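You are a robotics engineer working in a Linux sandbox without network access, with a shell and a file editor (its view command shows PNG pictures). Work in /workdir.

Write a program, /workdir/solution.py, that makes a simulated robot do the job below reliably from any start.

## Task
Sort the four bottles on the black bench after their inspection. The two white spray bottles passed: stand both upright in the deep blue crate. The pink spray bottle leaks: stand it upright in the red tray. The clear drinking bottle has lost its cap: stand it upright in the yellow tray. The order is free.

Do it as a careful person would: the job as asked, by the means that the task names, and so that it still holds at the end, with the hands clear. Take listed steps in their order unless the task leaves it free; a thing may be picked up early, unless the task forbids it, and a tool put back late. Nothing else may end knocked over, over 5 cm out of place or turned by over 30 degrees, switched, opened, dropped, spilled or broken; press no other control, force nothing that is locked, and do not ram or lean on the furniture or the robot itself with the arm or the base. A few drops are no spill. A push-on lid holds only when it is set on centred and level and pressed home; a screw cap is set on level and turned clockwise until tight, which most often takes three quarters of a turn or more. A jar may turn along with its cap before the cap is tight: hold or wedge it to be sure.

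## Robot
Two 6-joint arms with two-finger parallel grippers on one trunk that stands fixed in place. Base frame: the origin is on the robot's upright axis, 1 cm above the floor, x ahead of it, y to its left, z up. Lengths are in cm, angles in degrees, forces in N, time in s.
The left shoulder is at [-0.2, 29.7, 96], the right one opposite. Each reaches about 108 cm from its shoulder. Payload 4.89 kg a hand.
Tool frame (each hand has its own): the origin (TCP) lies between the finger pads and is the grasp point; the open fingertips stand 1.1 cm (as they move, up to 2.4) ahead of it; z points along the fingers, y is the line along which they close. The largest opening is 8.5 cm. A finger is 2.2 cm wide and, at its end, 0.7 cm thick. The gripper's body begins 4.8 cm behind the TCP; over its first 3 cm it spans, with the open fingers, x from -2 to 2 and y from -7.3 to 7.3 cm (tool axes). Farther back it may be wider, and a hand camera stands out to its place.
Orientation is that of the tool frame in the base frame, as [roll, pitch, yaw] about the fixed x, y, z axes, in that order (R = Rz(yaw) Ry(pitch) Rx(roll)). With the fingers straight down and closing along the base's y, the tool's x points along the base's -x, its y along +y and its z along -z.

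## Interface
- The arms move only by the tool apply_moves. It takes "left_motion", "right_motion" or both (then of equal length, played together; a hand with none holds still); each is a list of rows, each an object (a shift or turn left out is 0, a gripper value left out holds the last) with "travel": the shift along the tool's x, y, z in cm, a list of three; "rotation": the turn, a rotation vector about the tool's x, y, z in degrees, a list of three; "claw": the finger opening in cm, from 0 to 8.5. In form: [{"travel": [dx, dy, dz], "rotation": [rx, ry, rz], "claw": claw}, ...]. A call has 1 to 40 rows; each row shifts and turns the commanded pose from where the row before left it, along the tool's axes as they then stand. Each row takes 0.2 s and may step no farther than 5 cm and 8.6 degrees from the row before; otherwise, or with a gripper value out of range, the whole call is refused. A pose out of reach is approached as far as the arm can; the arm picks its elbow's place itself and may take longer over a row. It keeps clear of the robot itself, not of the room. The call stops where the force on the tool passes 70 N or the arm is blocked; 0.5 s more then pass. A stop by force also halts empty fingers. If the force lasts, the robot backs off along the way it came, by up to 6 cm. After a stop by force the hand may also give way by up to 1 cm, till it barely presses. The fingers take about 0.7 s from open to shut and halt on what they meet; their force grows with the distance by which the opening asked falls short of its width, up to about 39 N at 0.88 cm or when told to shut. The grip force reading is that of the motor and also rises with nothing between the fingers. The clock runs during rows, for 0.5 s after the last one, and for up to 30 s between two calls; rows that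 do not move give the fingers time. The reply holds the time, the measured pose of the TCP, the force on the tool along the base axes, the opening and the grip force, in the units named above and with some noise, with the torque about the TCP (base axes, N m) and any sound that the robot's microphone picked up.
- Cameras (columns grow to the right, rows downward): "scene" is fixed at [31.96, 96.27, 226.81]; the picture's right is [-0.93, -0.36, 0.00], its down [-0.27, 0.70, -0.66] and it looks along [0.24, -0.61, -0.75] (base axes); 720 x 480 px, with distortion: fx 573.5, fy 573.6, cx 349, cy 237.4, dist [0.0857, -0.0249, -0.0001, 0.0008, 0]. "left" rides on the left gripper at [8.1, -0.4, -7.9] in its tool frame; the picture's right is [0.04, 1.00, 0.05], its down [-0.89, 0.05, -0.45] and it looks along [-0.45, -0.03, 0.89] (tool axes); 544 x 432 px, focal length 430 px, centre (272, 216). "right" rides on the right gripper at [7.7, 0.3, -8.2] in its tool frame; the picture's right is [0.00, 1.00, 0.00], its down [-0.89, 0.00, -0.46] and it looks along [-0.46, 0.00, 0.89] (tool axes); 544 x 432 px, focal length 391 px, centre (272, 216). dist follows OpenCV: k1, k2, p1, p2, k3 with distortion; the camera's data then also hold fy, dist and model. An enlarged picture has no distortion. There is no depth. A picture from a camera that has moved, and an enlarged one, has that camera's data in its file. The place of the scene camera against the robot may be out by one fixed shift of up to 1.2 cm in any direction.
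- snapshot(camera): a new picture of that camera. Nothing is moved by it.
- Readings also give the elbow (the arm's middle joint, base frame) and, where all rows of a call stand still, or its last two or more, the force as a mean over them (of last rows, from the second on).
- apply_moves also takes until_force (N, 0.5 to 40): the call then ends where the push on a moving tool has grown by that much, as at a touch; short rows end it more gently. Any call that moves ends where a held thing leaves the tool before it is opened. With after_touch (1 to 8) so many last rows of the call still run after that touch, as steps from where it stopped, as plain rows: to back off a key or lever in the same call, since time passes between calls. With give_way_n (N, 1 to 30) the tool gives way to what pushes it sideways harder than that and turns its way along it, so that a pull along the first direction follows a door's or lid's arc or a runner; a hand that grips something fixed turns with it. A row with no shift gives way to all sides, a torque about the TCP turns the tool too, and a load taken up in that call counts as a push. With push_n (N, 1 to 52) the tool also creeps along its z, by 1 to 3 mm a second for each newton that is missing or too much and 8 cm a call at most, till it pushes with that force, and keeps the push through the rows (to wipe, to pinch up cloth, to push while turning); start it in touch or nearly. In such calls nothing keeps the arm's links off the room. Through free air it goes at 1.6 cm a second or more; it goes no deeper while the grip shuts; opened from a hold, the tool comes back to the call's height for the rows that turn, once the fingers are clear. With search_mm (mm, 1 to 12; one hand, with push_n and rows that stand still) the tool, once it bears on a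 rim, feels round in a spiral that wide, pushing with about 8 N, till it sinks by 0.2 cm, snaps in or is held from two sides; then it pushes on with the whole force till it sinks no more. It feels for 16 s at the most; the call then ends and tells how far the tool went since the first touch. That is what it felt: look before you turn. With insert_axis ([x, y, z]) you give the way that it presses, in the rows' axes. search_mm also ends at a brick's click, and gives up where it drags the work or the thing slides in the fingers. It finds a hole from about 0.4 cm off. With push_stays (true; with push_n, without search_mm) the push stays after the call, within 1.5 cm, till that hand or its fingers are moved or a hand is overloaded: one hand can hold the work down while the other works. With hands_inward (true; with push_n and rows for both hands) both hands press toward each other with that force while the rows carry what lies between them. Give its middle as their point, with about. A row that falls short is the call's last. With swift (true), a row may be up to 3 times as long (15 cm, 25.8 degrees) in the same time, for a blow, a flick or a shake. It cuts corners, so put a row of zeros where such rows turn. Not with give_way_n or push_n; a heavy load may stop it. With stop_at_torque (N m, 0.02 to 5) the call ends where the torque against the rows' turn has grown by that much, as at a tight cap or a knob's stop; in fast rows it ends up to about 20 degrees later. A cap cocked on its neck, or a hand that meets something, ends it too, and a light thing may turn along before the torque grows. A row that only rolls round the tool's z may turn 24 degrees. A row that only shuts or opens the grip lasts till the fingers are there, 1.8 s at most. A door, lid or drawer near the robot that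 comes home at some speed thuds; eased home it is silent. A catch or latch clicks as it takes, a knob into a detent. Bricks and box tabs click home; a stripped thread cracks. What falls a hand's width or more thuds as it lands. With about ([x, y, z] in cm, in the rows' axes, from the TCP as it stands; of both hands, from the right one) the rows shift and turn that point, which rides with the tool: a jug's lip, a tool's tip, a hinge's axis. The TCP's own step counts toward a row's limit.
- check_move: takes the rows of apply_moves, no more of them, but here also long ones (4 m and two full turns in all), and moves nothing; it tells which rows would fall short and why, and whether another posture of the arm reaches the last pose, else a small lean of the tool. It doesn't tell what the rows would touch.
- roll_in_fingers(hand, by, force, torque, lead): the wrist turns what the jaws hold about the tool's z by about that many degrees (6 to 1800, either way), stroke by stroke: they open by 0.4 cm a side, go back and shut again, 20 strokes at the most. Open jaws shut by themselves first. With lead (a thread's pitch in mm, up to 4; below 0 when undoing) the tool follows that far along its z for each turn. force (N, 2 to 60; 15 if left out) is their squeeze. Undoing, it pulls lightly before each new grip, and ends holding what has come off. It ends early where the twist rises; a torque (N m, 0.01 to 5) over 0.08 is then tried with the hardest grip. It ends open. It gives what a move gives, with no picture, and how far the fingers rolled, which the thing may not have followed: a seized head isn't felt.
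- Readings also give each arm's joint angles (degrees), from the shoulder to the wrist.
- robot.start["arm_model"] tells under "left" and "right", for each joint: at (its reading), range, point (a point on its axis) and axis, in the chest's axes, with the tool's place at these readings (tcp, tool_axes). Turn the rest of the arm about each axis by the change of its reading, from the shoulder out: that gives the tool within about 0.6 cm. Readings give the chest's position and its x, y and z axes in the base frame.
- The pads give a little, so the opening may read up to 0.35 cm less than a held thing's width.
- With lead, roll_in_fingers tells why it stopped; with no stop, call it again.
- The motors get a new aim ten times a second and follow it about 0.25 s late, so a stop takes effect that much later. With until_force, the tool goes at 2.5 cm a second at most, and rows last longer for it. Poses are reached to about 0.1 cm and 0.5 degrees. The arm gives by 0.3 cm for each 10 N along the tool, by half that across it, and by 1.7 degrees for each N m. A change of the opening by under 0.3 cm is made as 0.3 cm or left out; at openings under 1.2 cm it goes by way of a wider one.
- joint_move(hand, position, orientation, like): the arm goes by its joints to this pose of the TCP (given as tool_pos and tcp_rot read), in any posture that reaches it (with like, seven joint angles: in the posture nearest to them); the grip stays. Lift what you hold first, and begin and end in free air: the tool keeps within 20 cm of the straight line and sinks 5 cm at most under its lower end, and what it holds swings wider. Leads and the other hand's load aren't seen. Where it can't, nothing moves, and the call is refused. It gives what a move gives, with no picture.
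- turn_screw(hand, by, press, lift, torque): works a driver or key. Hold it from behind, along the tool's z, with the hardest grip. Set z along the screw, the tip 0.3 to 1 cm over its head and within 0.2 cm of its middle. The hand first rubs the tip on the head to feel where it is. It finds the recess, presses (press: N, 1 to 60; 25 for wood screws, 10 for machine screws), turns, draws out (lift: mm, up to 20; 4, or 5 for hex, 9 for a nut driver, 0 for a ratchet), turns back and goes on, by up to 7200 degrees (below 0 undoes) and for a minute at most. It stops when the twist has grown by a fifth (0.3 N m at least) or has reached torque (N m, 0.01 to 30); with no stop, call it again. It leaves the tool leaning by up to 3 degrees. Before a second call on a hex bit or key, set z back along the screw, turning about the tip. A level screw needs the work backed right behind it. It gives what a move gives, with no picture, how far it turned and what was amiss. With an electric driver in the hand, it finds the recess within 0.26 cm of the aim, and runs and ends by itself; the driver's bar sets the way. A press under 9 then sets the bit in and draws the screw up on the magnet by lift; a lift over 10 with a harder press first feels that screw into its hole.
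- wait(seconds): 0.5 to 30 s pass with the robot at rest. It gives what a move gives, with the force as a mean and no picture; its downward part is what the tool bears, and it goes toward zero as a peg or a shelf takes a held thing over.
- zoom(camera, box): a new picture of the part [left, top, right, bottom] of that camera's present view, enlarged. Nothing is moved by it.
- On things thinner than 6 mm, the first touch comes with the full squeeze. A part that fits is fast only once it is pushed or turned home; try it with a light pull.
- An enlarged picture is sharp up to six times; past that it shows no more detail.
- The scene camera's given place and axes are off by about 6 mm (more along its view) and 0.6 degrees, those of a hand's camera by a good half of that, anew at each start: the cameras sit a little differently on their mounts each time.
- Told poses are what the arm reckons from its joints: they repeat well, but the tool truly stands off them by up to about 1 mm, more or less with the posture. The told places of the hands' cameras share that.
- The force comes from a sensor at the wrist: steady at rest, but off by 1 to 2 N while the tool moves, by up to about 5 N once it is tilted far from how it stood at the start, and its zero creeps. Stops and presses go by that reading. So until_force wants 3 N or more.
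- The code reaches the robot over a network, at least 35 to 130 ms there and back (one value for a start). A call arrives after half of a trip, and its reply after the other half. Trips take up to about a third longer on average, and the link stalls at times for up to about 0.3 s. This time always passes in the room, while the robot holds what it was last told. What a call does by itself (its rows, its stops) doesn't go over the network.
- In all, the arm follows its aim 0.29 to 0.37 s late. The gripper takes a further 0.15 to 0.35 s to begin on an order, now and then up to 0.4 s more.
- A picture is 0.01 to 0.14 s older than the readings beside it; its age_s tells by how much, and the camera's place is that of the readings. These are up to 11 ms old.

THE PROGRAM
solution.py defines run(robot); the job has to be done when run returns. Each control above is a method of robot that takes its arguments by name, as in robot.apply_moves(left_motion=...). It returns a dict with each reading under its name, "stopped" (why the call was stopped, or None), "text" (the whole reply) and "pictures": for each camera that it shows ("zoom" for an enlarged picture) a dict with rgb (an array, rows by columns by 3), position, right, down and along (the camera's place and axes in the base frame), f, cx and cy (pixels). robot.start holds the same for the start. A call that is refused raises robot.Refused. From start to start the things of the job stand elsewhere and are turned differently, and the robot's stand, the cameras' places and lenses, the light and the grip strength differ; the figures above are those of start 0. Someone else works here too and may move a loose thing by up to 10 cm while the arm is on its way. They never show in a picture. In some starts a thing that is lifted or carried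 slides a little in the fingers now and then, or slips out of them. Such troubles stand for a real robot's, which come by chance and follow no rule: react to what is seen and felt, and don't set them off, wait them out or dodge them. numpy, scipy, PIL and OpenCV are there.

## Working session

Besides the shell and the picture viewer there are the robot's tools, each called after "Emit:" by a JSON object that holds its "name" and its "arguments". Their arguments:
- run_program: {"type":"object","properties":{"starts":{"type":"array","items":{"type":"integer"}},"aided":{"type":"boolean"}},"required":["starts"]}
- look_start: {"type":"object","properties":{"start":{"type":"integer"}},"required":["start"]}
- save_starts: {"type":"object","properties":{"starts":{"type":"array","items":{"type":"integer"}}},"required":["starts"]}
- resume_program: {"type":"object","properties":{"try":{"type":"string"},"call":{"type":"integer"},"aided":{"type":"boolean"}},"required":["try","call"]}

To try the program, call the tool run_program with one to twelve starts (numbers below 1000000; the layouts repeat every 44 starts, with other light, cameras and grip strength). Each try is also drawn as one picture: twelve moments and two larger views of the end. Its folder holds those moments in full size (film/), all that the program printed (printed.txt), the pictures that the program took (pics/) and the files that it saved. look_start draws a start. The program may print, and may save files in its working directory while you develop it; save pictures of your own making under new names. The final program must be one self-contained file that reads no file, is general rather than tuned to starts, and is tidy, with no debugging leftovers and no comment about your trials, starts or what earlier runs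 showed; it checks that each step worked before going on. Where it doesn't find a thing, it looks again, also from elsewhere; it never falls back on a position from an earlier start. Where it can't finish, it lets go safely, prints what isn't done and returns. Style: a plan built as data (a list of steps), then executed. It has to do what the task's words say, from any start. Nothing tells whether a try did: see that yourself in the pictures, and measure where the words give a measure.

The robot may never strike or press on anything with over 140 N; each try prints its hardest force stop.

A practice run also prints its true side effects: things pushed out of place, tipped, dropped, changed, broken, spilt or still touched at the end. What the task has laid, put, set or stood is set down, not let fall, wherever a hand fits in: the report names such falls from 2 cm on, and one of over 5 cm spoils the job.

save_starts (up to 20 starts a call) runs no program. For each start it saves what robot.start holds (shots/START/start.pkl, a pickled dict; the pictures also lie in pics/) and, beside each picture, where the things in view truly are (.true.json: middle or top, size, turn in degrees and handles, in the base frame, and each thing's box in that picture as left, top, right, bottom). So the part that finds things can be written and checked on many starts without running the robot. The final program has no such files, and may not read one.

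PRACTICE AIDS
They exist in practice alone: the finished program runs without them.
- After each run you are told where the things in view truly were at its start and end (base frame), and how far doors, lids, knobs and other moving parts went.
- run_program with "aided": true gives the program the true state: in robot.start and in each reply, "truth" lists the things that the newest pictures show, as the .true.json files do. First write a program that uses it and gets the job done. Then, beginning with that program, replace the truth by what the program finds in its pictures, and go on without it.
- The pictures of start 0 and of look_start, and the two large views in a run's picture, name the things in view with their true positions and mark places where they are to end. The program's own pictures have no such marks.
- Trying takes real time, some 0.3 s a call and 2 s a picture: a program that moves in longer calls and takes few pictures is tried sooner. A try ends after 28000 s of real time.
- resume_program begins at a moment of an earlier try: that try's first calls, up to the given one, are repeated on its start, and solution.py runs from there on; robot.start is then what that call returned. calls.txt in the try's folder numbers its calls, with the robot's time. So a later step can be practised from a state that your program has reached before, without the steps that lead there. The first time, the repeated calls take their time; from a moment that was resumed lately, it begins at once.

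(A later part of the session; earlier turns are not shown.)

```bash
cd /workdir; cat dev/p0_head.py dev/p1_motion.py
```

```text
"""Sort four inspected bottles into a crate and two trays.

The bench is surveyed with all three cameras and shape models are fitted to the
pictures. From that a plan is built as a list of steps and executed. Every step
checks its outcome; when the bench is not as expected, the plan is built anew.

Lengths are in cm, angles in degrees, forces in N. A tool pose is
[x, y, z, azimuth, tilt]: the fingers point along the azimuth, by the tilt below
level, and close along a level line.
"""
from collections import Counter
from dataclasses import dataclass, field, replace
from itertools import chain, islice, product

import cv2
import numpy as np
from scipy.sparse import csr_matrix
from scipy.sparse.csgraph import dijkstra
from scipy.spatial import cKDTree
from scipy.spatial.transform import Rotation

PINK = "pink spray bottle"
WHITE_ORANGE = "white spray bottle with the orange collar"
WHITE_TEAL = "white spray bottle with the teal collar"
CLEAR = "clear drinking bottle"
CRATE, RED_TRAY, YELLOW_TRAY = "blue crate", "red tray", "yellow tray"

GOALS = {WHITE_ORANGE: CRATE, WHITE_TEAL: CRATE, PINK: RED_TRAY, CLEAR: YELLOW_TRAY}
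CONTAINERS = (CRATE, RED_TRAY, YELLOW_TRAY)
HANDS = ("left", "right")

# Nominal length, width and height; the fit to the pictures scales them.
SIZES = {PINK: (10.5, 5.8, 27.0), WHITE_ORANGE: (10.5, 5.8, 27.0), WHITE_TEAL: (10.5, 5.8, 27.0),
         CLEAR: (6.4, 6.4, 21.3), CRATE: (40.0, 30.0, 18.0),
         RED_TRAY: (20.0, 15.0, 5.5), YELLOW_TRAY: (20.0, 15.0, 5.5)}
CONTAINER_FLOOR = 0.4
UP = np.array([0.0, 0.0, 1.0])


class Setback(Exception):
    """A step did not work out, or the bench is not as the plan assumed."""


def other_hand(hand):
    return HANDS[1 - HANDS.index(hand)]


def wrap(angle):
    return (angle + 180.0) % 360.0 - 180.0


def heading(angle):
    """Level unit vectors for compass angles."""
    angle = np.radians(angle)
    return np.stack([np.cos(angle), np.sin(angle), np.zeros_like(angle)], -1)


def bearing(vector):
    return np.degrees(np.arctan2(vector[..., 1], vector[..., 0]))


def dot(a, b):
    return np.sum(a * b, -1)


def norm(a):
    return np.linalg.norm(a, axis=-1)


def upright(yaw):
    """The axes of a thing that stands, turned by yaw."""
    return np.column_stack([heading(yaw), heading(yaw + 90.0), UP])


@dataclass
class Thing:
    """A bottle or container: the middle of its foot and its axes (x toward a nozzle)."""
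    name: str
    foot: np.ndarray
    axes: np.ndarray
    scale: np.ndarray = field(default_factory=lambda: np.ones(3))

    @property
    def yaw(self):
        return float(bearing(self.axes[:, 0]))

    @property
    def lean(self):
        return float(np.degrees(np.arccos(np.clip(self.axes[2, 2], -1, 1))))

    @property
    def fallen(self):
        return self.lean > 8.0

    @property
    def size(self):
        return self.scale * SIZES[self.name]

    def lean_toward(self, azimuth):
        return np.degrees(np.arctan2(heading(azimuth) @ self.axes[:, 2], self.axes[2, 2]))

    def to_base(self, points):
        return (np.asarray(points) * self.scale) @ self.axes.T + self.foot

    def to_own(self, points):
        return (np.asarray(points) - self.foot) @ self.axes


def container_at(things, foot, margin=0.0):
    """The name of the container that this point lies in by the margin, or None."""
    for name in CONTAINERS:
        if name in things and np.all(np.abs(things[name].to_own(foot)[:2]) < things[name].size[:2] / 2 - margin):
            return name
    return None


# ---------------------------------------------------------------- arms and paths

JOINT_LOW = np.array([-100.0, -42.0, 14.0, -55.0, 22.0, -165.0])
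JOINT_HIGH = np.array([100.0, 85.0, 150.0, 235.0, 144.0, 165.0])
WRIST_RADIUS_MIN = 20.0
WRIST_SPHERES = 9     # so many of the hand's spheres come before those of the fingers
RANDOM = np.random.default_rng(0)
POSE_METRIC = np.array([1.0, 1.0, 1.0, 0.35, 0.35])


def tool_axes(poses):
    """The tool's x, y and z axes at these poses."""
    tilt = np.radians(poses[..., 4:5])
    z = heading(poses[..., 3]) * np.cos(tilt) - UP * np.sin(tilt)
    y = heading(poses[..., 3] + 90.0)
    return np.cross(y, z), y, z


def tool_frame(pose):
    return np.column_stack(tool_axes(pose))


def backed(pose, distance):
    """The pose drawn back along the fingers."""
    return shifted(pose, -distance * tool_axes(pose)[2])


def shifted(pose, shift):
    result = np.array(pose, float)
    result[..., :3] += shift
    return result


def line(start, end, spacing=2.0):
    count = int(np.ceil(norm((end - start) * POSE_METRIC) / spacing))
    return np.linspace(start, end, max(count, 1) + 1)


def hand_spheres(gap):
    """Spheres (x, y, z, radius) in the tool frame that cover wrist, gripper and camera."""
    body = [(0, 0, z, 4.3) for z in (-27, -23, -19, -15, -11.5)]
    body += [(0, 0, -8, 3.4), (8, 0, -8.3, 2.5), (5.3, 0, -11, 1.6), (-5, 0, -8.5, 2.3)]
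    finger = [(0.35, 1.0, 1.1), (0.45, -1.0, 1.2), (1.6, -3.2, 1.8), (1.9, -5.8, 2.1)]
    return np.array(body + [(0, side * (gap / 2 + out), z, radius)
                            for side in (-1, 1) for out, z, radius in finger], float)


def finger_corners(gap, side):
    """The corners, in the tool frame, of a body that encloses one finger."""
    tip = np.interp(gap, (0, 3, 6, 8.5), (2.4, 2.3, 1.85, 1.1))
    sections = ((0.3, 1.45, 1.0), (-3.5, 1.55, 2.4), (-6.5, 2.2, 4.5))
    return np.array([(x, side * (gap / 2 + y), tip + z)
                     for z, half, thick in sections for x in (-half, half) for y in (-0.4, thick)])


def bottle_spheres(bottle):
    """Spheres in the base frame that cover a bottle."""
    if bottle.name == CLEAR:
        spheres = [(0, 0, z, 3.5) for z in (2.2, 5.5, 9, 12.5)] + [(0, 0, 17, 2.3)]
    else:
        spheres = [(x, 0, z, 3.2) for x in (-2.5, 2.5) for z in (2, 5.5, 9.5)]
        spheres += [(0, 0, 14, 3.4), (0, 0, 19, 2.0), (4, 0, 22, 2.0), (4, 0, 25.5, 2.0), (-2.5, 0, 24.5, 2.3)]
    spheres = np.array(spheres, float)
    return np.column_stack([bottle.to_base(spheres[:, :3]), spheres[:, 3]])


def in_tool(spheres, pose):
    return np.column_stack([(spheres[:, :3] - pose[:3]) @ tool_frame(pose), spheres[:, 3]])


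def block(middle, yaw, half, rounding=0.0):
    """An upright box with rounded edges, as a row of an obstacle table."""
    return [*middle, *heading(yaw)[:2], *(np.asarray(half) - rounding), rounding]


def thing_blocks(thing):
    """The boxes that cover a bottle or the walls of a container."""
    length, width, height = thing.size
    if thing.name in CONTAINERS:
        wall = 1.0 if thing.name == CRATE else 0.2
        walls = [((s * (length / 2 - wall), 0, height / 2), (wall, width / 2, height / 2)) for s in (-1, 1)]
        walls += [((0, s * (width / 2 - wall), height / 2), (length / 2, wall, height / 2)) for s in (-1, 1)]
        return [block(thing.foot + thing.axes @ middle, thing.yaw, half) for middle, half in walls]
    if thing.fallen:
        return [block(middle, 0, [radius] * 3, radius) for *middle, radius in bottle_spheres(thing)]
    if thing.name == CLEAR:
        parts = [((0, 0, 7), (3.2, 3.2, 10), 3.2), ((0, 0, 18), (1.7, 1.7, 4), 1.7)]
    else:
        parts = [((0, 0, 5.5), (5.3, 2.9, 8), 2.3), ((0, 0, 14), (3.2, 2.3, 3), 2.0),
                 ((0, 0, 20), (1.7, 1.7, 4.5), 1.7), ((0.85, 0, 24.7), (5, 1.3, 2.3), 0.5),
                 ((4.1, 0, 22), (0.7, 0.7, 2.4), 0.3)]
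    return [block(thing.to_base(middle), thing.yaw, half * thing.scale, rounding)
            for middle, half, rounding in parts]


def block_distance(points, blocks):
    """The distance of each point to the nearest of the boxes."""
    points, blocks = np.asarray(points, np.float32), np.asarray(blocks, np.float32)
    dx, dy, dz = (points[..., k, None] - blocks[:, k] for k in range(3))
    u = np.maximum(np.abs(dx * blocks[:, 3] + dy * blocks[:, 4]) - blocks[:, 5], 0)
    v = np.maximum(np.abs(dy * blocks[:, 3] - dx * blocks[:, 4]) - blocks[:, 6], 0)
    w = np.maximum(np.abs(dz) - blocks[:, 7], 0)
    return (np.sqrt(u * u + v * v + w * w) - blocks[:, 8]).min(-1)


def sphere_gap(first, second):
    """The least gap between two sets of spheres, for each pose."""
    a, b = first[..., :3], second[..., :3]
    square = dot(a, a)[..., :, None] + dot(b, b)[..., None, :] - 2 * a @ np.swapaxes(b, -1, -2)
    return (np.sqrt(np.maximum(square, 0)) - first[..., :, None, 3] - second[..., None, :, 3]).min((-1, -2))


# The robot's mast, head and mounting plate, and the limit of the free floor on its right.
FIXED_BLOCKS = [block((-6, 0, 115), 0, (5, 5, 40), 5), block((0, 0, 157), 0, (13, 13, 15), 3),
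                block((3, 0, 78), 0, (15, 56, 8)), block((0, -140, 120), 0, (45, 50, 120))]


class Arm:
    """Closed-form kinematics of one arm in its elbow-up posture."""

    def __init__(self, hand, start):
        model = start["arm_model"][hand]
        points, axes = np.array(model["point"]), np.array(model["axis"])
        self.side = 1.0 if hand == "left" else -1.0
        self.base = np.array(start["chest position"]) + points[0]
        self.shoulder_offset = norm(points[1] - points[0])
        self.upper = norm(np.cross(points[3] - points[1], axes[1]))
        self.fore = norm(np.cross(points[4] - points[3], axes[1]))
        self.offset = abs((points[5] - points[0]) @ axes[1])
        self.wrist = abs((points[6] - points[5]) @ axes[5])
        self.tool = abs((np.array(model["tcp"]) - points[5]) @ axes[6])

    def around(self, outward, radius, height, tilt, turn=0.0):
        """A pose by its angle (away from the other arm) and distance from this arm's base."""
        azimuth = self.side * outward
        x, y, _ = self.base + radius * heading(azimuth)
        return np.array([x, y, self.base[2] + height, azimuth + self.side * turn, tilt])

    def facing(self, poses):
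        """The same poses, with the azimuth counted from the side that faces away from the base."""
        poses = np.array(poses, float)
        radial = bearing(poses[..., :3] - self.base)
        poses[..., 3] = radial + wrap(poses[..., 3] - radial)
        return poses

    def solve(self, poses, tool_spheres):
        """For each pose: joint angles, their slack to the limits, and spheres on links and tool."""
        x, y, z = tool_axes(poses)
        hub = poses[:, :3] - self.tool * z - self.base
        radius = norm(hub[:, :2])
        swing = bearing(hub) + self.side * np.degrees(np.arcsin(self.offset / np.maximum(radius, self.offset)))
        ahead, inward = heading(swing), heading(swing - self.side * 90.0)
        link = self.side * np.cross(inward, z)
        link /= np.maximum(norm(link), 1e-9)[:, None]
        wrist = hub - self.wrist * link - self.offset * inward
        bend = np.arccos(np.clip((dot(wrist, wrist) - self.upper ** 2 - self.fore ** 2)
                                 / (2 * self.upper * self.fore), -1, 1))
        lean = (np.arctan2(dot(wrist, ahead), wrist[:, 2])
                - np.arctan2(self.fore * np.sin(bend), self.upper + self.fore * np.cos(bend)))
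        pitch = np.degrees(lean + bend - np.arctan2(-link[:, 2], dot(link, ahead)))
        roll = np.arctan2(self.side * dot(x, np.cross(z, link)), -dot(x, link))
        joints = np.column_stack([wrap(-self.side * swing), np.degrees(lean), np.degrees(bend),
                                  wrap(pitch - 100.0) + 100.0,
                                  np.degrees(np.arccos(np.clip(dot(z, inward), -1, 1))), np.degrees(roll)])
        slack = np.minimum(joints - JOINT_LOW, JOINT_HIGH - joints).min(1)
        slack = np.minimum(slack, 3 * (radius - WRIST_RADIUS_MIN))

        elbow = self.upper * (ahead * np.sin(lean)[:, None] + UP * np.cos(lean)[:, None])
        links = [(0 * inward, 7.5), ((self.shoulder_offset + 3) * inward, 7.5)]
        links += [(elbow * part + self.shoulder_offset * inward, size)
                  for part, size in ((0, 7), (0.2, 6.5), (0.4, 5.5), (0.6, 5.5), (0.8, 6.5), (1, 7.5))]
        links += [(elbow + 7 * inward, 6.5), (elbow, 6.5)]
        links += [(elbow + (wrist - elbow) * part, 4.8) for part in np.linspace(0.15, 0.9, 7)]
        links += [(wrist + step * inward, 4.4) for step in (-2, 2.5, 7.5)]
        links += [(wrist + self.offset * inward + step * link, 4.4) for step in (-2.5, 1.5, 5.5)]
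        arm = np.stack([np.column_stack([centre + self.base, np.full(len(poses), size)])
                        for centre, size in links], 1)
        tool = np.empty((len(poses), len(tool_spheres), 4))
        tool[..., :3] = poses[:, None, :3] + tool_spheres[:, :3] @ np.stack([x, y, z], 1)
        tool[..., 3] = tool_spheres[:, 3]
        return joints, slack, arm, tool

    def spheres(self, pose, tool_spheres):
        _, _, arm, tool = self.solve(pose[None], tool_spheres)
        return np.vstack([arm[0], tool[0]])


@dataclass
class Space:
    """What one arm, with what its hand holds, has to keep clear of."""
    arm: Arm
    blocks: list
    other_arm: np.ndarray
    tool_spheres: np.ndarray
    wanted: float = 5.0   # the room that a path keeps where it can
    climb: float = 0.0    # by how much each cm of height makes a path dearer

    def clearance(self, poses):
        """The room to spare at each pose; below zero where it collides or is out of reach."""
        poses = np.asarray(poses)
        _, slack, arm, tool = self.arm.solve(poses.reshape(-1, 5), self.tool_spheres)
        room = np.where(slack < 0, -1.0, 1.5 + slack / 3)
        good = slack >= 0
        if good.any():
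            arm, tool = arm[good], tool[good]
            spheres = np.concatenate([arm, tool], 1)
            distances = block_distance(spheres[..., :3], self.blocks) - spheres[..., 3]
            distances[:, :4] *= 5.0       # the shoulder hardly moves, so it needs little room
            room[good] = np.min([room[good], distances.min(1), sphere_gap(spheres, self.other_arm) - 4.0,
                                 sphere_gap(tool[:, 3:], arm[:, :16])], 0)
        return room.reshape(poses.shape[:-1])

    def path(self, start, goal):
        """Waypoints from start to goal, or None."""
        ends = self.clearance(np.array([start, goal]))
        least = min(1.0, ends.min() - 0.2)

        def strain(poses, room):
            return (1.0 + 12.0 * np.clip(1.0 - room / self.wanted, 0, None) ** 2
                    + self.climb * (poses[:, 2] - min(start[2], goal[2])))

        def cost(a, b):
            room = self.clearance(line(a, b))
            if room.min() < least or abs(b[3] - a[3]) > 170:
                return np.inf
            return 2.0 + norm((b - a) * POSE_METRIC) * strain(line(a, b), room).mean()

        if ends[1] < 0:
            return None
        if cost(start, goal) < 3.0 + 1.1 * norm((goal - start) * POSE_METRIC):
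            return [start, goal]
        for count, spread in ((900, 1.0), (4000, 1.8)):
            nodes = self._samples(start, goal, count, spread)
            room = self.clearance(nodes)
            keep = np.r_[True, True, room[2:] > max(least, 0.5)]
            route = self._search(nodes[keep], strain(nodes[keep], room[keep]), cost)
            if route is not None:
                return self._straightened(route, cost)
        return None

    def _samples(self, start, goal, count, spread):
        above = [shifted(end, UP * rise) for end in (start, goal) for rise in range(3, 34, 3)]
        nodes = start + RANDOM.uniform(-0.1, 1.1, (count, 1)) * (goal - start)
        nodes[:, :2] += RANDOM.normal(0, 11 * spread, (count, 2))
        nodes[:, 2] = np.maximum(nodes[:, 2] + 40 * RANDOM.uniform(0, 1, count) ** 1.3 - 8, min(start[2], goal[2]))
        nodes[:, 3] += RANDOM.uniform(0, 1, count) ** 2 * (bearing(nodes[:, :3] - self.arm.base) - nodes[:, 3])
        nodes[:, 3] += RANDOM.normal(0, 12 * spread, count)
        return np.vstack([start, goal, above, nodes])

    @staticmethod
    def _search(nodes, strain, cost):
        """The cheapest route from node 0 to node 1; an edge is checked only once it is needed."""
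        count = len(nodes)
        scaled = nodes * POSE_METRIC
        near = cKDTree(scaled).query(scaled, min(16, count))[1]
        pairs = np.column_stack([np.repeat(np.arange(count), near.shape[1]), near.ravel()])
        first, second = np.unique(np.sort(pairs[pairs[:, 0] != pairs[:, 1]]), axis=0).T
        weights = 2.0 + norm(scaled[first] - scaled[second]) * (strain[first] + strain[second]) * 0.55
        unchecked = {pair: k for k, pair in enumerate(zip(first, second))}
        for _ in range(400):
            graph = csr_matrix((weights, (first, second)), (count, count))
            total, before = dijkstra(graph, directed=False, indices=1, return_predecessors=True)
            if not np.isfinite(total[0]):
                return None
            route = [0]
            while route[-1] != 1:
                route.append(before[route[-1]])
            fresh = [pair for pair in map(tuple, np.sort(np.column_stack([route[:-1], route[1:]])))
                     if pair in unchecked]
            if not fresh:
                return nodes[route]
            for pair in fresh:
                weights[unchecked.pop(pair)] = cost(*nodes[list(pair)])
        return None

    @staticmethod
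    def _straightened(route, cost):
        best = [(0.0, [route[0]])]
        for pose in route[1:]:
            best.append(min(((total + cost(way[-1], pose), way + [pose]) for total, way in best),
                            key=lambda option: option[0]))
        return best[-1][1]


def motion_rows(position, frame, waypoints, stride):
    """Rows for apply_moves that lead from the measured pose through the waypoints, eased at corners."""
    rows, waypoints = [], np.array(waypoints)
    waypoints[1:, 3] = waypoints[0, 3] + np.cumsum(wrap(np.diff(waypoints[:, 3])))
    for start, end in zip(waypoints[:-1], waypoints[1:]):
        length = max(norm((end - start)[:3]), norm((end - start)[3:]) / 1.7)
        steps = np.convolve(np.ones(max(int(np.ceil(length / stride)), 1)), np.ones(3))
        for part in np.cumsum(steps) / steps.sum():
            pose = start + part * (end - start)
            turn = Rotation.from_matrix(frame.T @ tool_frame(pose)).as_rotvec(degrees=True)
            turn *= min(1.0, 8.5 / max(norm(turn), 1e-9))
            rows.append({"travel": (frame.T @ (pose[:3] - position)).tolist(), "rotation": turn.tolist()})
            position, frame = pose[:3], frame @ Rotation.from_rotvec(turn, degrees=True).as_matrix()
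    return rows
```

```bash
cd /workdir; ls runs/029_start101; cut -c1-600 runs/029_start101/detail.txt | head -80; cat dev/hook.py
```

```text
calls.txt
detail.txt
film
film.png
log.pkl
pics
printed.txt
solution.py
plan () 0.0 cpu 0.0 missing ['pink', 'w-or', 'w-tl', 'clear', 'crate', 'red', 'yel'] []
survey () 66.1 cpu 7.8 missing [] []
plan () 66.1 cpu 22.3 missing [] []
w-or left h19.1 turn90 tilt30 az -63>-30 [50. 86. 98.] cost 4.9 lean 0.0
   approach 108.8 pic 25 gap 4.73 F [-0.6, -0.1, -0.6] h 2.5 
   grip 113.8 pic 25 gap 3.12 F [-2.6, -0.5, -0.4] h -0.0 
   lift 116.7 pic 25 gap 3.12 F [-0.4, -1.1, -9.1] h 7.4 
   carry 125.3 pic 26 gap 3.12 F [-0.4, -0.8, -8.6] h 24.7 
   set_down 138.3 pic 26 gap 3.12 F [-0.3, -0.8, -8.2] h 0.4 
   straighten 138.3 pic 28 gap 3.12 F [-0.3, -0.8, -8.2] h 0.4  t30
   release 159.4 pic 28 gap 4.68 F [-0.1, -1.1, -0.7] h 5.1 
   confirm 159.4 pic 30 gap 4.68 F [-0.1, -1.1, -0.7] h 5.1 
TEXT clock: 160.8 left_tool_pos: [42.07, 89.6, 121.98] left_tcp_rot: [179.9, 60.1, 149.9] left_wrist_force: [-0.4, -0.9, -0.1] left_torque: [0.03, -0.07, 0.08] left_finger_gap: 4.68 left_grip_force: 0.1 left_joint angles: [-85.5, 17.1, 0.0, 68.2, 48.4, 38.5, -133.7] left_elbow: [7.7, 54.4, 136.6] right_tool_pos: [34.99, -55.77, 145.87] right_tcp_rot: [-179.9, 1.9, 155.0] right_wrist_force: [0.4, 0.0, 0.1] right_torque: [0.0, 0.06, -0.01] right_finger_gap: 8.52 right_grip_force: 0.0 right_joint angles: [-50.1, -6.6, 0.0, 42.8, 38.0, 89.4, -25.0] right_elbow: [3.41, -37.79, 138.19] left joints a
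pink left h19.1 turn90 tilt23 az 23>-60 [41. 56. 98.] cost 5.3 lean 0.0
   approach 160.8 pic 30 gap 4.68 F [-0.4, -0.9, -0.1] h 5.2 
plan () 160.8 cpu 6.8 missing [] []
TEXT clock: 168.6 left_tool_pos: [42.19, 89.42, 122.18] left_tcp_rot: [179.7, 60.1, 149.7] left_wrist_force: [-0.4, -0.7, -0.5] left_torque: [-0.02, -0.13, 0.04] left_finger_gap: 4.68 left_grip_force: 0.0 left_joint angles: [-85.4, 16.8, 0.0, 68.2, 48.3, 38.4, -133.7] left_elbow: [7.7, 54.2, 136.71] right_tool_pos: [34.93, -55.69, 145.94] right_tcp_rot: [-179.9, 1.9, 155.0] right_wrist_force: [0.0, 0.1, -0.5] right_torque: [-0.01, -0.01, 0.0] right_finger_gap: 8.52 right_grip_force: 0.1 right_joint angles: [-50.1, -6.6, 0.0, 42.8, 38.0, 89.4, -25.0] right_elbow: [3.41, -37.79, 138.19] left joi
pink left h19.1 turn90 tilt23 az 23>-60 [41. 56. 98.] cost 5.8 lean 0.0
   approach 168.6 pic 30 gap 4.68 F [-0.4, -0.7, -0.5] h 5.4 
plan () 168.6 cpu 7.8 missing [] []
TEXT clock: 178.2 left_tool_pos: [42.28, 89.07, 128.13] left_tcp_rot: [-179.9, 60.0, 150.5] left_wrist_force: [-0.5, -0.6, -1.1] left_torque: [-0.05, -0.19, 0.03] left_finger_gap: 4.68 left_grip_force: 0.0 left_joint angles: [-85.3, 17.5, 0.0, 58.5, 40.0, 38.3, -132.7] left_elbow: [7.8, 54.7, 136.47] right_tool_pos: [34.91, -55.66, 145.95] right_tcp_rot: [-179.9, 1.9, 155.0] right_wrist_force: [-0.1, -0.4, 0.1] right_torque: [0.05, -0.03, 0.0] right_finger_gap: 8.52 right_grip_force: 0.1 right_joint angles: [-50.1, -6.6, 0.0, 42.8, 38.0, 89.4, -25.0] right_elbow: [3.41, -37.79, 138.19] left jo
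pink left h19.1 turn90 tilt30 az 23>-60 [40. 54. 98.] cost 6.1 lean 0.0
   approach 178.2 pic 30 gap 4.68 F [-0.5, -0.6, -1.1] h 11.3 
plan () 178.2 cpu 10.8 missing [] []
TEXT clock: 191.4 left_tool_pos: [42.55, 88.68, 128.2] left_tcp_rot: [-179.8, 59.7, 151.2] left_wrist_force: [-0.5, -0.3, -0.7] left_torque: [-0.06, -0.15, 0.0] left_finger_gap: 7.08 left_grip_force: 0.1 left_joint angles: [-85.1, 16.4, 0.0, 59.9, 41.3, 38.0, -131.4] left_elbow: [7.7, 53.89, 136.82] right_tool_pos: [34.94, -55.52, 146.0] right_tcp_rot: [-179.8, 2.0, 155.0] right_wrist_force: [-0.1, 0.8, 0.3] right_torque: [-0.09, -0.04, -0.01] right_finger_gap: 8.52 right_grip_force: 0.0 right_joint angles: [-50.0, -6.7, 0.0, 42.8, 38.0, 89.4, -25.0] right_elbow: [3.41, -37.79, 138.19] left jo
w-tl left h25.0 turn0 tilt78 az 70>60 [70. 50. 97.] cost 6.2 lean 0.0
   approach 191.4 pic 30 gap 7.08 F [-0.5, -0.3, -0.7] h 5.5 
plan () 191.4 cpu 11.4 missing [] []
w-tl left h25.0 turn0 tilt58 az 70>60 [75. 55. 97.] cost 6.2 lean 0.0
   approach 210.2 pic 33 gap 7.08 F [0.2, -0.8, 1.2] h 4.3 
   grip 215.5 pic 33 gap 2.4 F [-0.6, -0.5, 1.3] h 0.1 
   lift 218.2 pic 33 gap 2.4 F [-0.4, -0.8, -7.2] h 6.1 
   carry 221.5 pic 34 gap 2.4 F [0.1, -0.9, -7.8] h 6.0 
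   set_down 224.9 pic 34 gap 2.4 F [0.2, -0.4, -4.6] h 0.6 
   straighten 224.9 pic 36 gap 2.4 F [0.2, -0.4, -4.6] h 0.6  t58
   release 234.8 pic 36 gap 7.03 F [0.0, -0.9, 0.2] h 8.5 
   confirm 234.8 pic 38 gap 7.03 F [0.0, -0.9, 0.2] h 8.5 
w-tl left h19.1 turn90 tilt30 az -30>30 [ 50. 100.  98.] cost 5.0 lean 0.0
   approach 243.4 pic 41 gap 4.73 F [-0.9, -0.4, -0.8] h 2.5 
   grip 248.3 pic 41 gap 3.07 F [-0.1, 0.8, -0.4] h -0.0 
   lift 251.1 pic 41 gap 3.07 F [-1.0, -0.8, -9.1] h 7.4 
   carry 262.0 pic 42 gap 3.05 F [-0.2, -1.6, -7.1] h 24.6 
   set_down 272.9 pic 42 gap 3.05 F [-1.0, -2.2, -5.3] h 0.8 
   straighten 272.9 pic 44 gap 3.05 F [-1.0, -2.2, -5.3] h 0.8  t30
   release 282.3 pic 44 gap 4.73 F [-0.6, -1.3, 0.5] h 5.4 
   confirm 282.3 pic 46 gap 4.73 F [-0.6, -1.3, 0.5] h 5.4 
pink left h19.1 turn90 tilt16 az 23>15 [70. 30. 97.] cost 1.9 lean 0.0
   approach 292.7 pic 49 gap 4.73 F [-1.1, -2.3, 0.9] h 1.2 
plan () 292.7 cpu 0.0 missing ['yel'] []
search ('yellow tray',) 305.7 cpu 0.1 missing [] [('yel', array([97.4, 29.9, 97.3]), 0, 176)]
plan () 305.7 cpu 1.4 missing [] []
pink left h19.1 turn90 tilt30 az 35>-60 [40. 54. 98.] cost 5.9 lean 0.0
   approach 314.9 pic 56 gap 4.73 F [-0.8, -2.0, 0.7] h 2.4 
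   grip 320.0 pic 56 gap 3.12 F [-1.6, 0.1, 0.5] h -0.0 
   lift 322.9 pic 56 gap 3.05 F [-0.8, -2.0, -7.6] h 7.5 
   carry 330.3 pic 57 gap 3.05 F [-0.2, -0.5, -9.0] h 13.0 
   set_down 338.4 pic 57 gap 3.05 F [0.0, -0.2, -9.5] h 0.8 
   straighten 342.7 pic 61 gap 3.05 F [0.1, -0.8, -4.6] h 0.7  t24
   release 352.7 pic 61 gap 4.68 F [0.2, -0.5, -1.6] h 5.4 
   confirm 352.7 pic 63 gap 4.68 F [0.2, -0.5, -1.6] h 5.4 
clear left h19.8 turn0 tilt45 az 75>-15 [96. 29. 98.] cost 15.0 lean 0.0
   approach 362.6 pic 66 gap 7.01 F [0.7, -1.8, 1.3] h 3.6 
   grip 367.9 pic 66 gap 2.83 F [-0.1, -0.9, 2.2] h 0.1 
   lift 370.1 pic 66 gap 2.76 F [0.2, -0.8, -4.4] h 4.5 
   carry 378.1 pic 67 gap 2.76 F [-0.5, -0.7, -5.7] h 10.2 
   set_down 383.2 pic 67 gap 2.76 F [-0.2, -0.5, -3.2] h 0.6 
   release 392.8 pic 67 gap 7.08 F [0.1, -0.4, -0.9] h 7.5 
   confirm 392.8 pic 69 gap 7.08 F [0.1, -0.4, -0.9] h 7.5 
plan () 392.8 cpu 0.0 missing [] []
plan () 419.1 cpu 0.0 missing [] []


# ---- practice-only recorder
import pickle as _pk, time as _time
_run = run
def _note(*a):
    with open('detail.txt', 'a') as f: print(*a, file=f)
_S = {PINK:'pink',WHITE_ORANGE:'w-or',WHITE_TEAL:'w-tl',CLEAR:'clear',CRATE:'crate',RED_TRAY:'red',YELLOW_TRAY:'yel'}
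def run(robot):
    import copy
    log = []; cur = [None]; lines = []
    snap = robot.snapshot
    class R:
        Refused = robot.Refused
        start = {**_pk.load(open('/workdir/runs/025_start97/log.pkl', 'rb'))['start'], **robot.start} if 'arm_model' not in robot.start else robot.start
        def __getattr__(s, k): return getattr(robot, k)
        def snapshot(s, camera):
            r = snap(camera=camera); j = cur[0]
            p = dict(r['pictures'][camera]); p['rgb'] = cv2.imencode('.png', p['rgb'])[1]
            log.append(dict(cam=camera, tag=cur[1], pic=p, truth=r.get('truth'), held=j.held and (j.held.bottle, j.held.hand, vars(j.held.grip)),
                 r={k: v for k, v in j.readings.items() if k not in ('pictures', 'truth', 'arm_model')},
                 corr=copy.deepcopy(j.scene.corrections), bench=copy.deepcopy(vars(j.scene.bench)), belief={n: copy.deepcopy(vars(t)) for n, t in j.scene.things.items()}))
            return r
    def wrapped(name):
        f = getattr(Job, name)
        def g(j, *a):
            cur[:] = [j, name]; t = _time.process_time()
            try:
                out = f(j, *a)
                if name == 'plan' and globals().get('SURVEY_ONLY') and j.surveys and not j.scene.missing(): j.look('scene'); return []
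                return out
            except Setback as why:
                if "short" in str(why) or "stopped" in str(why): _note('TEXT', j.readings['text'][:700].replace(chr(10), ' '))
                raise
            finally:
                m = a[0] if a and isinstance(a[0], Move) else None
                dt = _time.process_time() - t
                if m:
                    p = j.pose(m.hand); x = ''
                    tr = [t for t in j.readings.get('truth') or [] if t['name'] in ('spray bottle', 'water bottle')]
                    if tr and name != 'confirm':
                        b = min(tr, key=lambda t: norm(np.array(t['centre'][:2]) - p[:2])); c = np.array([*b['centre'][:2], b['foot_top_z'][0] + m.grip.height])
                        if b['name'] == 'spray bottle': c += 0.28 * heading(b['yaw'])
                        x = 'off %s tilt %s h %.1f' % (((c - backed(p, -PAD_AHEAD)[:3]) @ upright(p[3])).round(1), b['tilt'], b['foot_top_z'][0] - j.scene.bench.height)
                    if name in ('approach', 'touch'): _note(_S[m.bottle], m.hand, 'h%.1f turn%d tilt%d' % (m.grip.height, m.grip.turn, m.grip.tilt), 'az %d>%d' % (wrap(m.azimuth), m.end_azimuth), m.spot.round(), 'cost %.1f' % m.cost, 'lean', m.end_lean)
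                    _note('  ', name, j.readings['clock'], 'pic', len(log), 'gap', j.gap(m.hand), 'F', j.readings[m.hand + '_wrist_force'], 'h %.1f' % (backed(p, -PAD_AHEAD)[2] - j.scene.bench.height - m.grip.height), x + (' t%.0f' % p[4] if name in ('align', 'straighten') else ''))
                elif name in ('plan', 'survey', 'search'): _note(name, a, j.readings['clock'], 'cpu %.1f' % dt, 'missing', [_S[n] for n in j.scene.missing()], [(_S[n], t.foot.round(1), round(t.lean), round(bearing(t.axes[:, 2]))) for n, t in j.scene.things.items() if t.fallen or n in a])
        setattr(Job, name, g)
    for n in 'plan survey search view_from view_scene approach grip lift carry set_down straighten release confirm inspect swing align touch drag let_go'.split():
        if hasattr(Job, n): wrapped(n)
    try: _run(R())
    finally: _pk.dump(dict(log=log, start=dict(robot.start)), open('log.pkl', 'wb'))
```

```bash
cd /workdir; cat dev/p4_job.py
```

```text
# ---------------------------------------------------------------- the plan as steps

# Poses for the survey: angle outward and distance from the arm's base, height, tilt and turn.
SWEEPS = {"left": [(43, 32, 52, 88, 0), (45, 54, 47, 74, -15), (10, 52, 44, 86, -75), (12, 54, 47, 74, 0),
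                   (15, 32, 52, 88, 0), (-18, 32, 52, 88, 0), (-15, 54, 47, 74, 0), (-35, 52, 44, 86, 75),
                   (-42, 54, 47, 74, 10), (-45, 32, 52, 88, 0)],
          "right": [(35, 32, 52, 88, 0), (15, 54, 47, 74, 0), (5, 52, 44, 86, -75), (2, 32, 52, 88, 0),
                    (-28, 32, 52, 88, 0), (-15, 54, 47, 74, 0), (-35, 52, 44, 86, 75), (-42, 54, 47, 74, 10),
                    (-62, 54, 47, 74, 0), (-58, 32, 52, 88, 0)]}
SURVEY_OFFSETS = (0, -9, 5, -4, 2)    # each further survey looks from other angles
REST = (25, 32, 50, 88)
MAX_ROUNDS = 45
LANDING_SLACK = 4.2   # a bottle that lands higher than this has met a rim
DRAG_DEPTH = 0.55     # with the arm's give, so much past the touch presses with some 25 N
HARMLESS_LEAN = 2.5   # a bottle that is let go with no more lean than this hardly rocks


def survey_steps(arms, offset):
    steps = [("withdraw", hand) for hand in HANDS]
    for hand in HANDS:
        steps.append(("rest", other_hand(hand)))
        steps += [("view_from", hand, arms[hand].around(outward + offset, *rest)) for outward, *rest in SWEEPS[hand]]
        steps.append(("view_scene",))
    return steps + [("survey",)]


def viewing_steps(viewpoints):
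    return [step for hand, pose in sorted(viewpoints, key=lambda viewpoint: viewpoint[0])
            for step in (("rest", other_hand(hand)), ("view_from", hand, pose))]


def search_steps(name, viewpoints):
    return [("withdraw", hand) for hand in HANDS] + viewing_steps(viewpoints) + [("view_scene",), ("search", name)]


def taking_steps(move):
    return [("rest", other_hand(move.hand)), ("approach", move), ("grip", move)]


def if_it_may_swivel(action, move):
    return [(action, move)] if move.bottle != CLEAR and not move.end_lean else []


def leaving_steps(move):
    return [("set_down", move), *if_it_may_swivel("straighten", move), ("release", move), ("confirm", move)]


def sorting_steps(moves):
    return [step for move in moves
            for step in taking_steps(move) + [("lift", move), ("carry", move)] + leaving_steps(move)]


def righting_steps(move, hoisted):
    steps = [*taking_steps(move), ("swing", move), *if_it_may_swivel("align", move)]
    return steps if hoisted else steps + leaving_steps(move)


def dragging_steps(move):
    return [("rest", other_hand(move.hand)), ("touch", move), ("drag", move)]


def resting_steps():
    return [(action, hand) for action in ("withdraw", "rest") for hand in HANDS]


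# ---------------------------------------------------------------- execution

class Job:
    """Builds the plan from what is known and carries out its steps."""

    def __init__(self, robot):
        self.robot, self.readings = robot, robot.start
        self.arms = {hand: Arm(hand, robot.start) for hand in HANDS}
        self.rests = {hand: self.arms[hand].around(*REST) for hand in HANDS}
        self.scene = Scene(np.array(robot.start["chest position"]))
        self.views = []       # pictures gathered for the next survey or search
        self.surveys = 0
        self.searched = set()
        self.failures = []
        self.held = None      # the move whose bottle is in a hand
        self.hitches = 0      # setbacks since it was taken
        self.inspected = False

    def planner(self):
        berths = [block(last.foot, last.yaw, (*(last.size[:2] / 2 + 10), last.size[2]), 2)
                  for last in self.scene.strayed.values()]
        return Planner(self.arms, self.rests, self.scene.bench, self.scene.things, berths, self.failures)

    def plan(self):
        """The steps that are left to do, as far as they can be told now."""
        things = self.scene.things
        if self.held:
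            if self.hitches < 3 and not things[self.held.bottle].fallen:
                move = self.planner().put_away(self.held, self.pose(self.held.hand))
                if move:
                    return [("carry", move)] + leaving_steps(move)
            return [("let_go",)]
        for name, last in self.scene.strayed.items():
            if name not in self.searched:
                return search_steps(name, self.viewpoints(last.foot, 3))
        if self.scene.missing() and self.surveys < len(SURVEY_OFFSETS):
            return survey_steps(self.arms, SURVEY_OFFSETS[self.surveys])
        left = [name for name in GOALS if name in things and not self.scene.is_sorted(name)]
        for name in (name for name in left if things[name].fallen):
            move = self.planner().righting(name)
            if move:
                return righting_steps(move, move.spot[2] >= self.scene.bench.height + HOIST)
        moves = self.planner().sorting([name for name in left if GOALS[name] in things and not things[name].fallen])
        if moves:
            return sorting_steps(moves)
        for name in (name for name in left if things[name].lean > 80.0):
            move = self.planner().dragging(name)
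            if move:
                return dragging_steps(move)
        if self.inspected:
            return []
        viewpoints = [viewpoint for name in CONTAINERS if name in things
                      for viewpoint in self.viewpoints(things[name].foot, 1)]
        return viewing_steps(viewpoints) + resting_steps() + [("view_scene",), ("inspect",)]

    def execute(self, steps):
        """Carries out the steps up to the first that does not work out."""
        self.views = []
        for action, *arguments in steps:
            try:
                getattr(self, action)(*arguments)
            except (Setback, self.robot.Refused) as trouble:
                print(f"Setback in step '{action}': {trouble}")
                self.failures += [move for move in arguments if isinstance(move, Move)]
                self.hitches += 1
                return

    # Moving and looking

    def frame(self, hand):
        return Rotation.from_euler("xyz", self.readings[f"{hand}_tcp_rot"], degrees=True).as_matrix()

    def pose(self, hand):
        frame = self.frame(hand)
        azimuth = bearing(frame[:, 1]) - 90.0
        tilt = 90.0 - np.degrees(np.arctan2(frame[:, 2] @ heading(azimuth), -frame[2, 2]))
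        return self.arms[hand].facing([*self.readings[f"{hand}_tool_pos"], azimuth, tilt])

    def gap(self, hand):
        return self.readings[f"{hand}_finger_gap"]

    def load(self, hand):
        return -self.readings[f"{hand}_wrist_force"][2]

    def send(self, hand, rows, **options):
        self.readings = self.robot.apply_moves(**{f"{hand}_motion": rows}, **options)
        if self.held and self.gap(self.held.hand) < 1.5:
            name = self.held.bottle
            self.lose_held()
            raise Setback(f"the {name} slipped out of the fingers")
        return self.readings["stopped"]

    def open_to(self, hand, gap):
        for _ in range(3):
            if abs(self.gap(hand) - gap) < 0.3:
                return
            self.send(hand, [{"claw": gap}, {}])
        raise Setback("the fingers do not open")

    def drive(self, hand, waypoints, stride, until_force=None):
        """Moves through the waypoints; true if it ended at a touch that was asked for."""
        rows = motion_rows(self.pose(hand)[:3], self.frame(hand), [self.pose(hand), *waypoints], stride) + [{}]
        for first in range(0, len(rows), 40):
            stopped = self.send(hand, rows[first:first + 40], **({"until_force": until_force} if until_force else {}))
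            if stopped and until_force:
                return True
            if stopped:
                raise Setback(stopped)
        if norm((self.pose(hand) - waypoints[-1])[:3]) > 1.5:
            raise Setback("the arm fell short")
        return False

    def space(self, hand):
        """What this hand has to keep clear of as things stand."""
        other_pose = self.pose(other_hand(hand))
        if self.held and self.held.hand == hand:
            return self.planner().carrying_space(hand, self.held.bottle, self.held.grip, other_pose)
        return self.planner().space(hand, hand_spheres(self.gap(hand)), other_pose=other_pose)

    def room_around(self, move, poses):
        """The room that the open hand has at these poses, leaving its own bottle aside."""
        return self.planner().space(move.hand, hand_spheres(move.grip.opening), move.bottle).clearance(poses)

    def travel(self, hand, goal, needed=True):
        """Goes to a pose by a free way; false if there is none and the pose can be done without."""
        if norm(self.pose(hand) - goal) < 0.5:
            return True
        way = self.space(hand).path(self.pose(hand), goal)
        if way:
            self.drive(hand, way[1:], 2.2 if self.held else 4.5)
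        elif needed:
            raise Setback("there is no free way")
        return bool(way)

    def look(self, camera, at_load=False):
        view = View(camera, self.robot.snapshot(camera=camera)["pictures"][camera], self.scene.corrections[camera])
        for hand in HANDS:
            pose = self.pose(hand)
            if hand == camera:
                for side in (-1, 1):
                    view.hide(finger_corners(self.gap(hand), side) @ self.frame(hand).T + pose[:3])
            else:
                view.hide_spheres(self.arms[hand].spheres(pose, hand_spheres(self.gap(hand))), 1.2)
        if self.held and not at_load:
            hand, load = self.held.hand, self.held.grip.load(self.held.bottle)
            view.hide_spheres(self.arms[hand].spheres(self.pose(hand), load)[-len(load):], 0.8)
        return view

    def check_things(self, views, but=None):
        """Raises a setback if the views show that something was moved."""
        moved = [name for name in self.scene.things
                 if name != but and self.scene.false_alarms[name] < 2 and self.scene.has_moved(name, views)]
        for name in moved:
            self.scene.lose(name)
        if moved:
            raise Setback(f"the {' and the '.join(moved)} did not stay in place")

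    def measure(self, name, views):
        """Measures a thing closely. Views that do not show it are a setback, unless a search has overruled them."""
        if not self.scene.refit(name, views) and name not in self.scene.false_alarms:
            self.scene.lose(name)
            raise Setback(f"the {name} is not where it should be")

    def viewpoints(self, foot, count):
        """So many high poses, well apart, from which a hand's camera looks at this place."""
        options = []
        for hand, arm in self.arms.items():
            poses = np.array([arm.around(outward, radius, height, 0) for outward in range(-70, 61, 10)
                              for radius, height in ((30, 52), (42, 50), (54, 47), (64, 42))])
            sight = foot + 12.0 * UP - poses[:, :3] - 8.0 * UP
            poses[:, 3] = bearing(sight)
            poses[:, 4] = np.degrees(np.arctan2(-sight[:, 2], norm(sight[:, :2]) + 8.0)) + 22.0
            poses = arm.facing(poses)
            free = self.planner().space(hand, hand_spheres(8.5)).clearance(poses) > 2.5
            rays = foot + 8.0 * UP + (poses[:, None, :3] - foot) * np.linspace(0.1, 0.6, 20)[:, None]
            blocked = block_distance(rays, FIXED_BLOCKS + blocks_without(self.scene.things, None)).min(1) < 1.5
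            options += [(hand, pose, cost) for pose, cost in zip(poses[free], (norm(sight) + 60.0 * blocked)[free])]
        chosen = []
        while options and len(chosen) < count:
            chosen.append(min(options, key=lambda option: option[2])[:2])
            options = [option for option in options if norm((option[1] - chosen[-1][1])[:3]) > 22.0]
        return chosen

    def grip_pose(self, move):
        """The pose that takes the bottle where it was last measured."""
        bottle = self.scene.things[move.bottle]
        azimuth = min(move.grip.azimuths(bottle), key=lambda option: abs(wrap(option - move.azimuth)))
        return self.arms[move.hand].facing(move.grip.on(bottle, azimuth))

    def note_arrival(self, move):
        """Notes that the held bottle has come to the end of this move."""
        move = replace(move, grip=self.held.grip, azimuth=self.held.azimuth)
        self.scene.things[move.bottle] = move.outcome(self.scene.things[move.bottle])
        self.held = replace(move, azimuth=move.end_azimuth)

    def lean_in_hand(self, height, guesses):
        """How far the bottle that is held at this height leans toward the hand's azimuth, by the best of the fits."""
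        hand, things = self.held.hand, self.scene.things
        pads, bottle = backed(self.pose(hand), -PAD_AHEAD), things[self.held.bottle]
        views = [self.look(camera, at_load=True) for camera in (hand, "scene")]
        fits = []
        for lean in guesses:
            axes = Rotation.from_rotvec(lean * heading(pads[3] + 90.0), degrees=True).as_matrix() @ bottle.axes
            guess = replace(bottle, foot=pads[:3] - height * axes[:, 2], axes=axes)
            fits += adjust([guess], views, things, FINE_FIT, hung_at=height)
        return max(fits, key=lambda fit: sum(grades(fit, views, things))).lean_toward(pads[3])

    def tilted_against(self, lean):
        """The pose of the holding hand, turned about its pads against this lean as far as there is room."""
        pads = backed(self.pose(self.held.hand), -PAD_AHEAD)
        poses = backed(pads - np.outer(np.linspace(0.0, lean, 13), (0, 0, 0, 0, 1)), PAD_AHEAD)
        room = self.room_around(self.held, poses)
        return poses[np.argmin(np.r_[room >= min(room[0], LEAST_ROOM), False]) - 1]

    def lose_held(self):
        """Opens the hand, and notes that its bottle has to be looked for somewhere below it."""
        move, self.held = self.held, None
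        self.scene.things[move.bottle].foot = np.array([*self.pose(move.hand)[:2], self.scene.bench.height])
        self.scene.lose(move.bottle)
        self.open_to(move.hand, move.grip.opening)

    # The steps

    def withdraw(self, hand):
        """Brings a hand that is down among the things up above them, as steeply as the arm allows."""
        pose = self.pose(hand)
        rise = self.scene.bench.height + 38.0 - pose[2]
        space = replace(self.planner(), berths=[]).space(hand, hand_spheres(self.gap(hand)),
                                                         other_pose=self.pose(other_hand(hand)))
        for back in (0.0, 0.3, 0.6, 1.0):
            goal = shifted(pose, rise * (UP - back * heading(bearing(pose[:3] - self.arms[hand].base))))
            if rise > 1.0 and space.clearance(line(pose, goal)).min() >= min(space.clearance(pose) - 0.3, 0.5):
                self.drive(hand, [goal], 3.0)
                return

    def rest(self, hand):
        if not self.travel(hand, self.rests[hand], needed=False):
            self.withdraw(hand)
            self.travel(hand, self.rests[hand], needed=False)

    def view_from(self, hand, pose):
        self.open_to(hand, 8.5)
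        if self.space(hand).clearance(pose) > 1.0 and self.travel(hand, pose, needed=False):
            self.views.append(self.look(hand))

    def view_scene(self):
        self.views.append(self.look("scene"))

    def survey(self):
        self.surveys += 1
        self.searched.clear()
        self.scene.survey(self.views)

    def search(self, name):
        self.scene.locate_near(name, self.views)
        if name in self.scene.strayed:
            self.searched.add(name)

    def approach(self, move):
        """Goes in front of the bottle and measures it from there, and again from half as far."""
        self.open_to(move.hand, move.grip.opening)
        self.travel(move.hand, backed(self.grip_pose(move), STAND_OFF))
        views = [self.look(move.hand), self.look("scene")]
        self.measure(move.bottle, views)
        self.check_things(views)
        self.drive(move.hand, [backed(self.grip_pose(move), STAND_OFF / 2)], 2.0)
        views.append(self.look(move.hand))
        self.measure(move.bottle, views)
        self.check_things(views[-1:])

    def grip(self, move):
        hand, pose = move.hand, self.grip_pose(move)
        touched = self.drive(hand, [backed(pose, STAND_OFF / 2 - 0.5), pose], 1.5, until_force=7.0)
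        if not touched:
            self.send(hand, [{"claw": 0.0}, {}])
        if touched or abs(self.gap(hand) - move.grip.width) > 0.75:
            self.scene.lose(move.bottle)
            self.open_to(hand, move.grip.opening)
            self.back_off(hand, self.pose(hand), backed(pose, STAND_OFF))
            raise Setback(f"the fingers did not close on the {move.bottle} as they should")
        self.held, self.hitches, self.inspected = replace(move, azimuth=pose[3]), 0, False
        del self.scene.false_alarms[move.bottle]

    def lift(self, move):
        empty = self.load(move.hand)
        rise = self.planner().rise_at(self.scene.things[move.bottle].foot, move.grip)
        self.drive(move.hand, [shifted(self.pose(move.hand), UP * rise)], 1.0)
        if self.load(move.hand) < empty + 1.0:
            raise Setback(f"the hand does not bear the weight of the {move.bottle}")

    def carry(self, move):
        self.travel(move.hand, self.planner().hover(move.hand, move.grip, move.spot, move.end_azimuth))
        self.check_things([self.look("scene")], move.bottle)

    def swing(self, move):
        way = self.held.swing(self.scene.things[move.bottle])
        if self.drive(move.hand, way, 2.0, until_force=25.0):
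            reached = np.argmin(norm((way - self.pose(move.hand))[:, :3]))
            self.drive(move.hand, way[reached::-1], 2.0)
            raise Setback(f"the {move.bottle} is caught on something")
        self.note_arrival(move)

    def align(self, move):
        """Tilts the hand by as much as the bottle has sagged in the fingers while it was brought round."""
        pose = self.tilted_against(self.lean_in_hand(move.grip.height, np.arange(-40.0, 41.0, 8.0)))
        self.drive(move.hand, [pose], 1.5)
        self.held.grip = replace(move.grip, tilt=pose[4])

    def touch(self, move):
        """Sets the fingertips on top of a lying bottle."""
        def above():
            pose = move.grip.pose(top_of(self.scene.things[move.bottle]) + LIFT * UP, move.azimuth)
            return self.arms[move.hand].facing(pose)

        self.open_to(move.hand, move.grip.opening)
        self.travel(move.hand, above())
        self.measure(move.bottle, [self.look(move.hand), self.look("scene")])
        start = above()
        if not self.drive(move.hand, [start, shifted(start, -(LIFT + 2.0) * UP)], 1.0, until_force=4.0):
            self.scene.lose(move.bottle)
            raise Setback(f"the fingers did not meet the {move.bottle}")

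    def drag(self, move):
        """Presses on the bottle and draws it along. How far it came along is then looked for."""
        bottle = self.scene.things[move.bottle]
        start = shifted(self.pose(move.hand), -DRAG_DEPTH * UP)
        end = shifted(start, (move.spot - bottle.foot) * (1, 1, 0))
        bottle.foot, self.inspected = (bottle.foot + move.spot) / 2, False
        self.scene.lose(move.bottle)
        self.failures.append(move)
        self.drive(move.hand, [start, end, shifted(end, LIFT * UP)], 1.0)

    def lower(self, hand, lowest):
        """Lowers the held bottle until something takes its weight; false if nothing does."""
        weight = self.load(hand)
        for _ in range(3):
            touched = self.drive(hand, [lowest], 1.0, until_force=4.0)
            if not touched or self.load(hand) < weight - 1.2:
                break
        return touched

    def set_down(self, move):
        hand, hover, down = move.hand, self.pose(move.hand), replace(move, grip=self.held.grip).end_pose()
        if not self.lower(hand, shifted(down, -2.0 * UP)) or self.pose(hand)[2] > down[2] + LANDING_SLACK:
            container = container_at(self.scene.things, move.spot)
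            if container:
                self.scene.lose(container)
            self.drive(hand, [hover], 1.5)
            raise Setback(f"the {move.bottle} did not land at the height of its place")
        self.note_arrival(move)

    def straighten(self, move):
        """A bottle that slides in the fingers swings its foot toward the wrist: tilts the hand to undo that."""
        for tries_left in (2, 1, 0):
            pose = self.pose(move.hand)
            height = backed(pose, -PAD_AHEAD)[2] - move.spot[2]
            lean = max(self.lean_in_hand(height, [0.0]), 0.0)
            self.scene.things[move.bottle].foot = move.spot - height * np.radians(lean) * heading(pose[3])
            tilted = self.tilted_against(lean)
            if lean < HARMLESS_LEAN or pose[4] - tilted[4] < 1.5 or not tries_left:
                return
            self.drive(move.hand, [shifted(pose, UP), shifted(tilted, UP)], 1.5)
            self.lower(move.hand, shifted(tilted, -2.0 * UP))

    def back_off(self, hand, start, end):
        """Draws the open hand off a bottle; should a finger catch on it, tries again lower down."""
        for drop in (0.0, 0.6, 1.2):
            self.drive(hand, [shifted(start, -drop * UP)], 1.0, until_force=15.0)
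            self.readings = self.robot.wait(seconds=1.0)
            if not self.drive(hand, [shifted(end, -drop * UP)], 2.0, until_force=4.0):
                return
        raise Setback("the hand does not come free")

    def release(self, move):
        self.held = None
        self.open_to(move.hand, move.grip.opening)
        start = shifted(move.end_pose(), self.scene.things[move.bottle].foot - move.spot)
        if self.room_around(move, start) < 0.0:
            start = move.end_pose()
        self.back_off(move.hand, start, backed(move.end_pose(), STAND_OFF))

    def confirm(self, move):
        self.measure(move.bottle, [self.look(move.hand), self.look("scene")])

    def let_go(self):
        """Sets a bottle that cannot be taken anywhere down right where it is."""
        hand = self.held.hand
        pose = self.pose(hand)
        self.lower(hand, shifted(pose, UP * (self.scene.bench.height - pose[2])))
        self.lose_held()
        self.back_off(hand, self.pose(hand), backed(self.pose(hand), STAND_OFF))

    def inspect(self):
        """Measures everything once more, so that the verdict rests on how things stand now."""
        self.inspected = True
        self.check_things(self.views)
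        for name in list(self.scene.things):
            self.measure(name, self.views)


def run(robot):
    job = Job(robot)
    try:
        for _ in range(MAX_ROUNDS):
            steps = job.plan()
            if not steps:
                break
            job.execute(steps)
    except Exception as error:    # whatever went wrong, the hands have to end empty and clear
        print(f"Cannot go on: {error!r}")
    job.execute([("let_go",)] if job.held else [])
    job.execute(resting_steps())
    undone = [name for name in GOALS if not job.scene.is_sorted(name)]
    for name in undone:
        print(f"Not done: the {name} does not stand in the {GOALS[name]}.")
    if not undone:
        print("All four bottles stand where they belong.")
```

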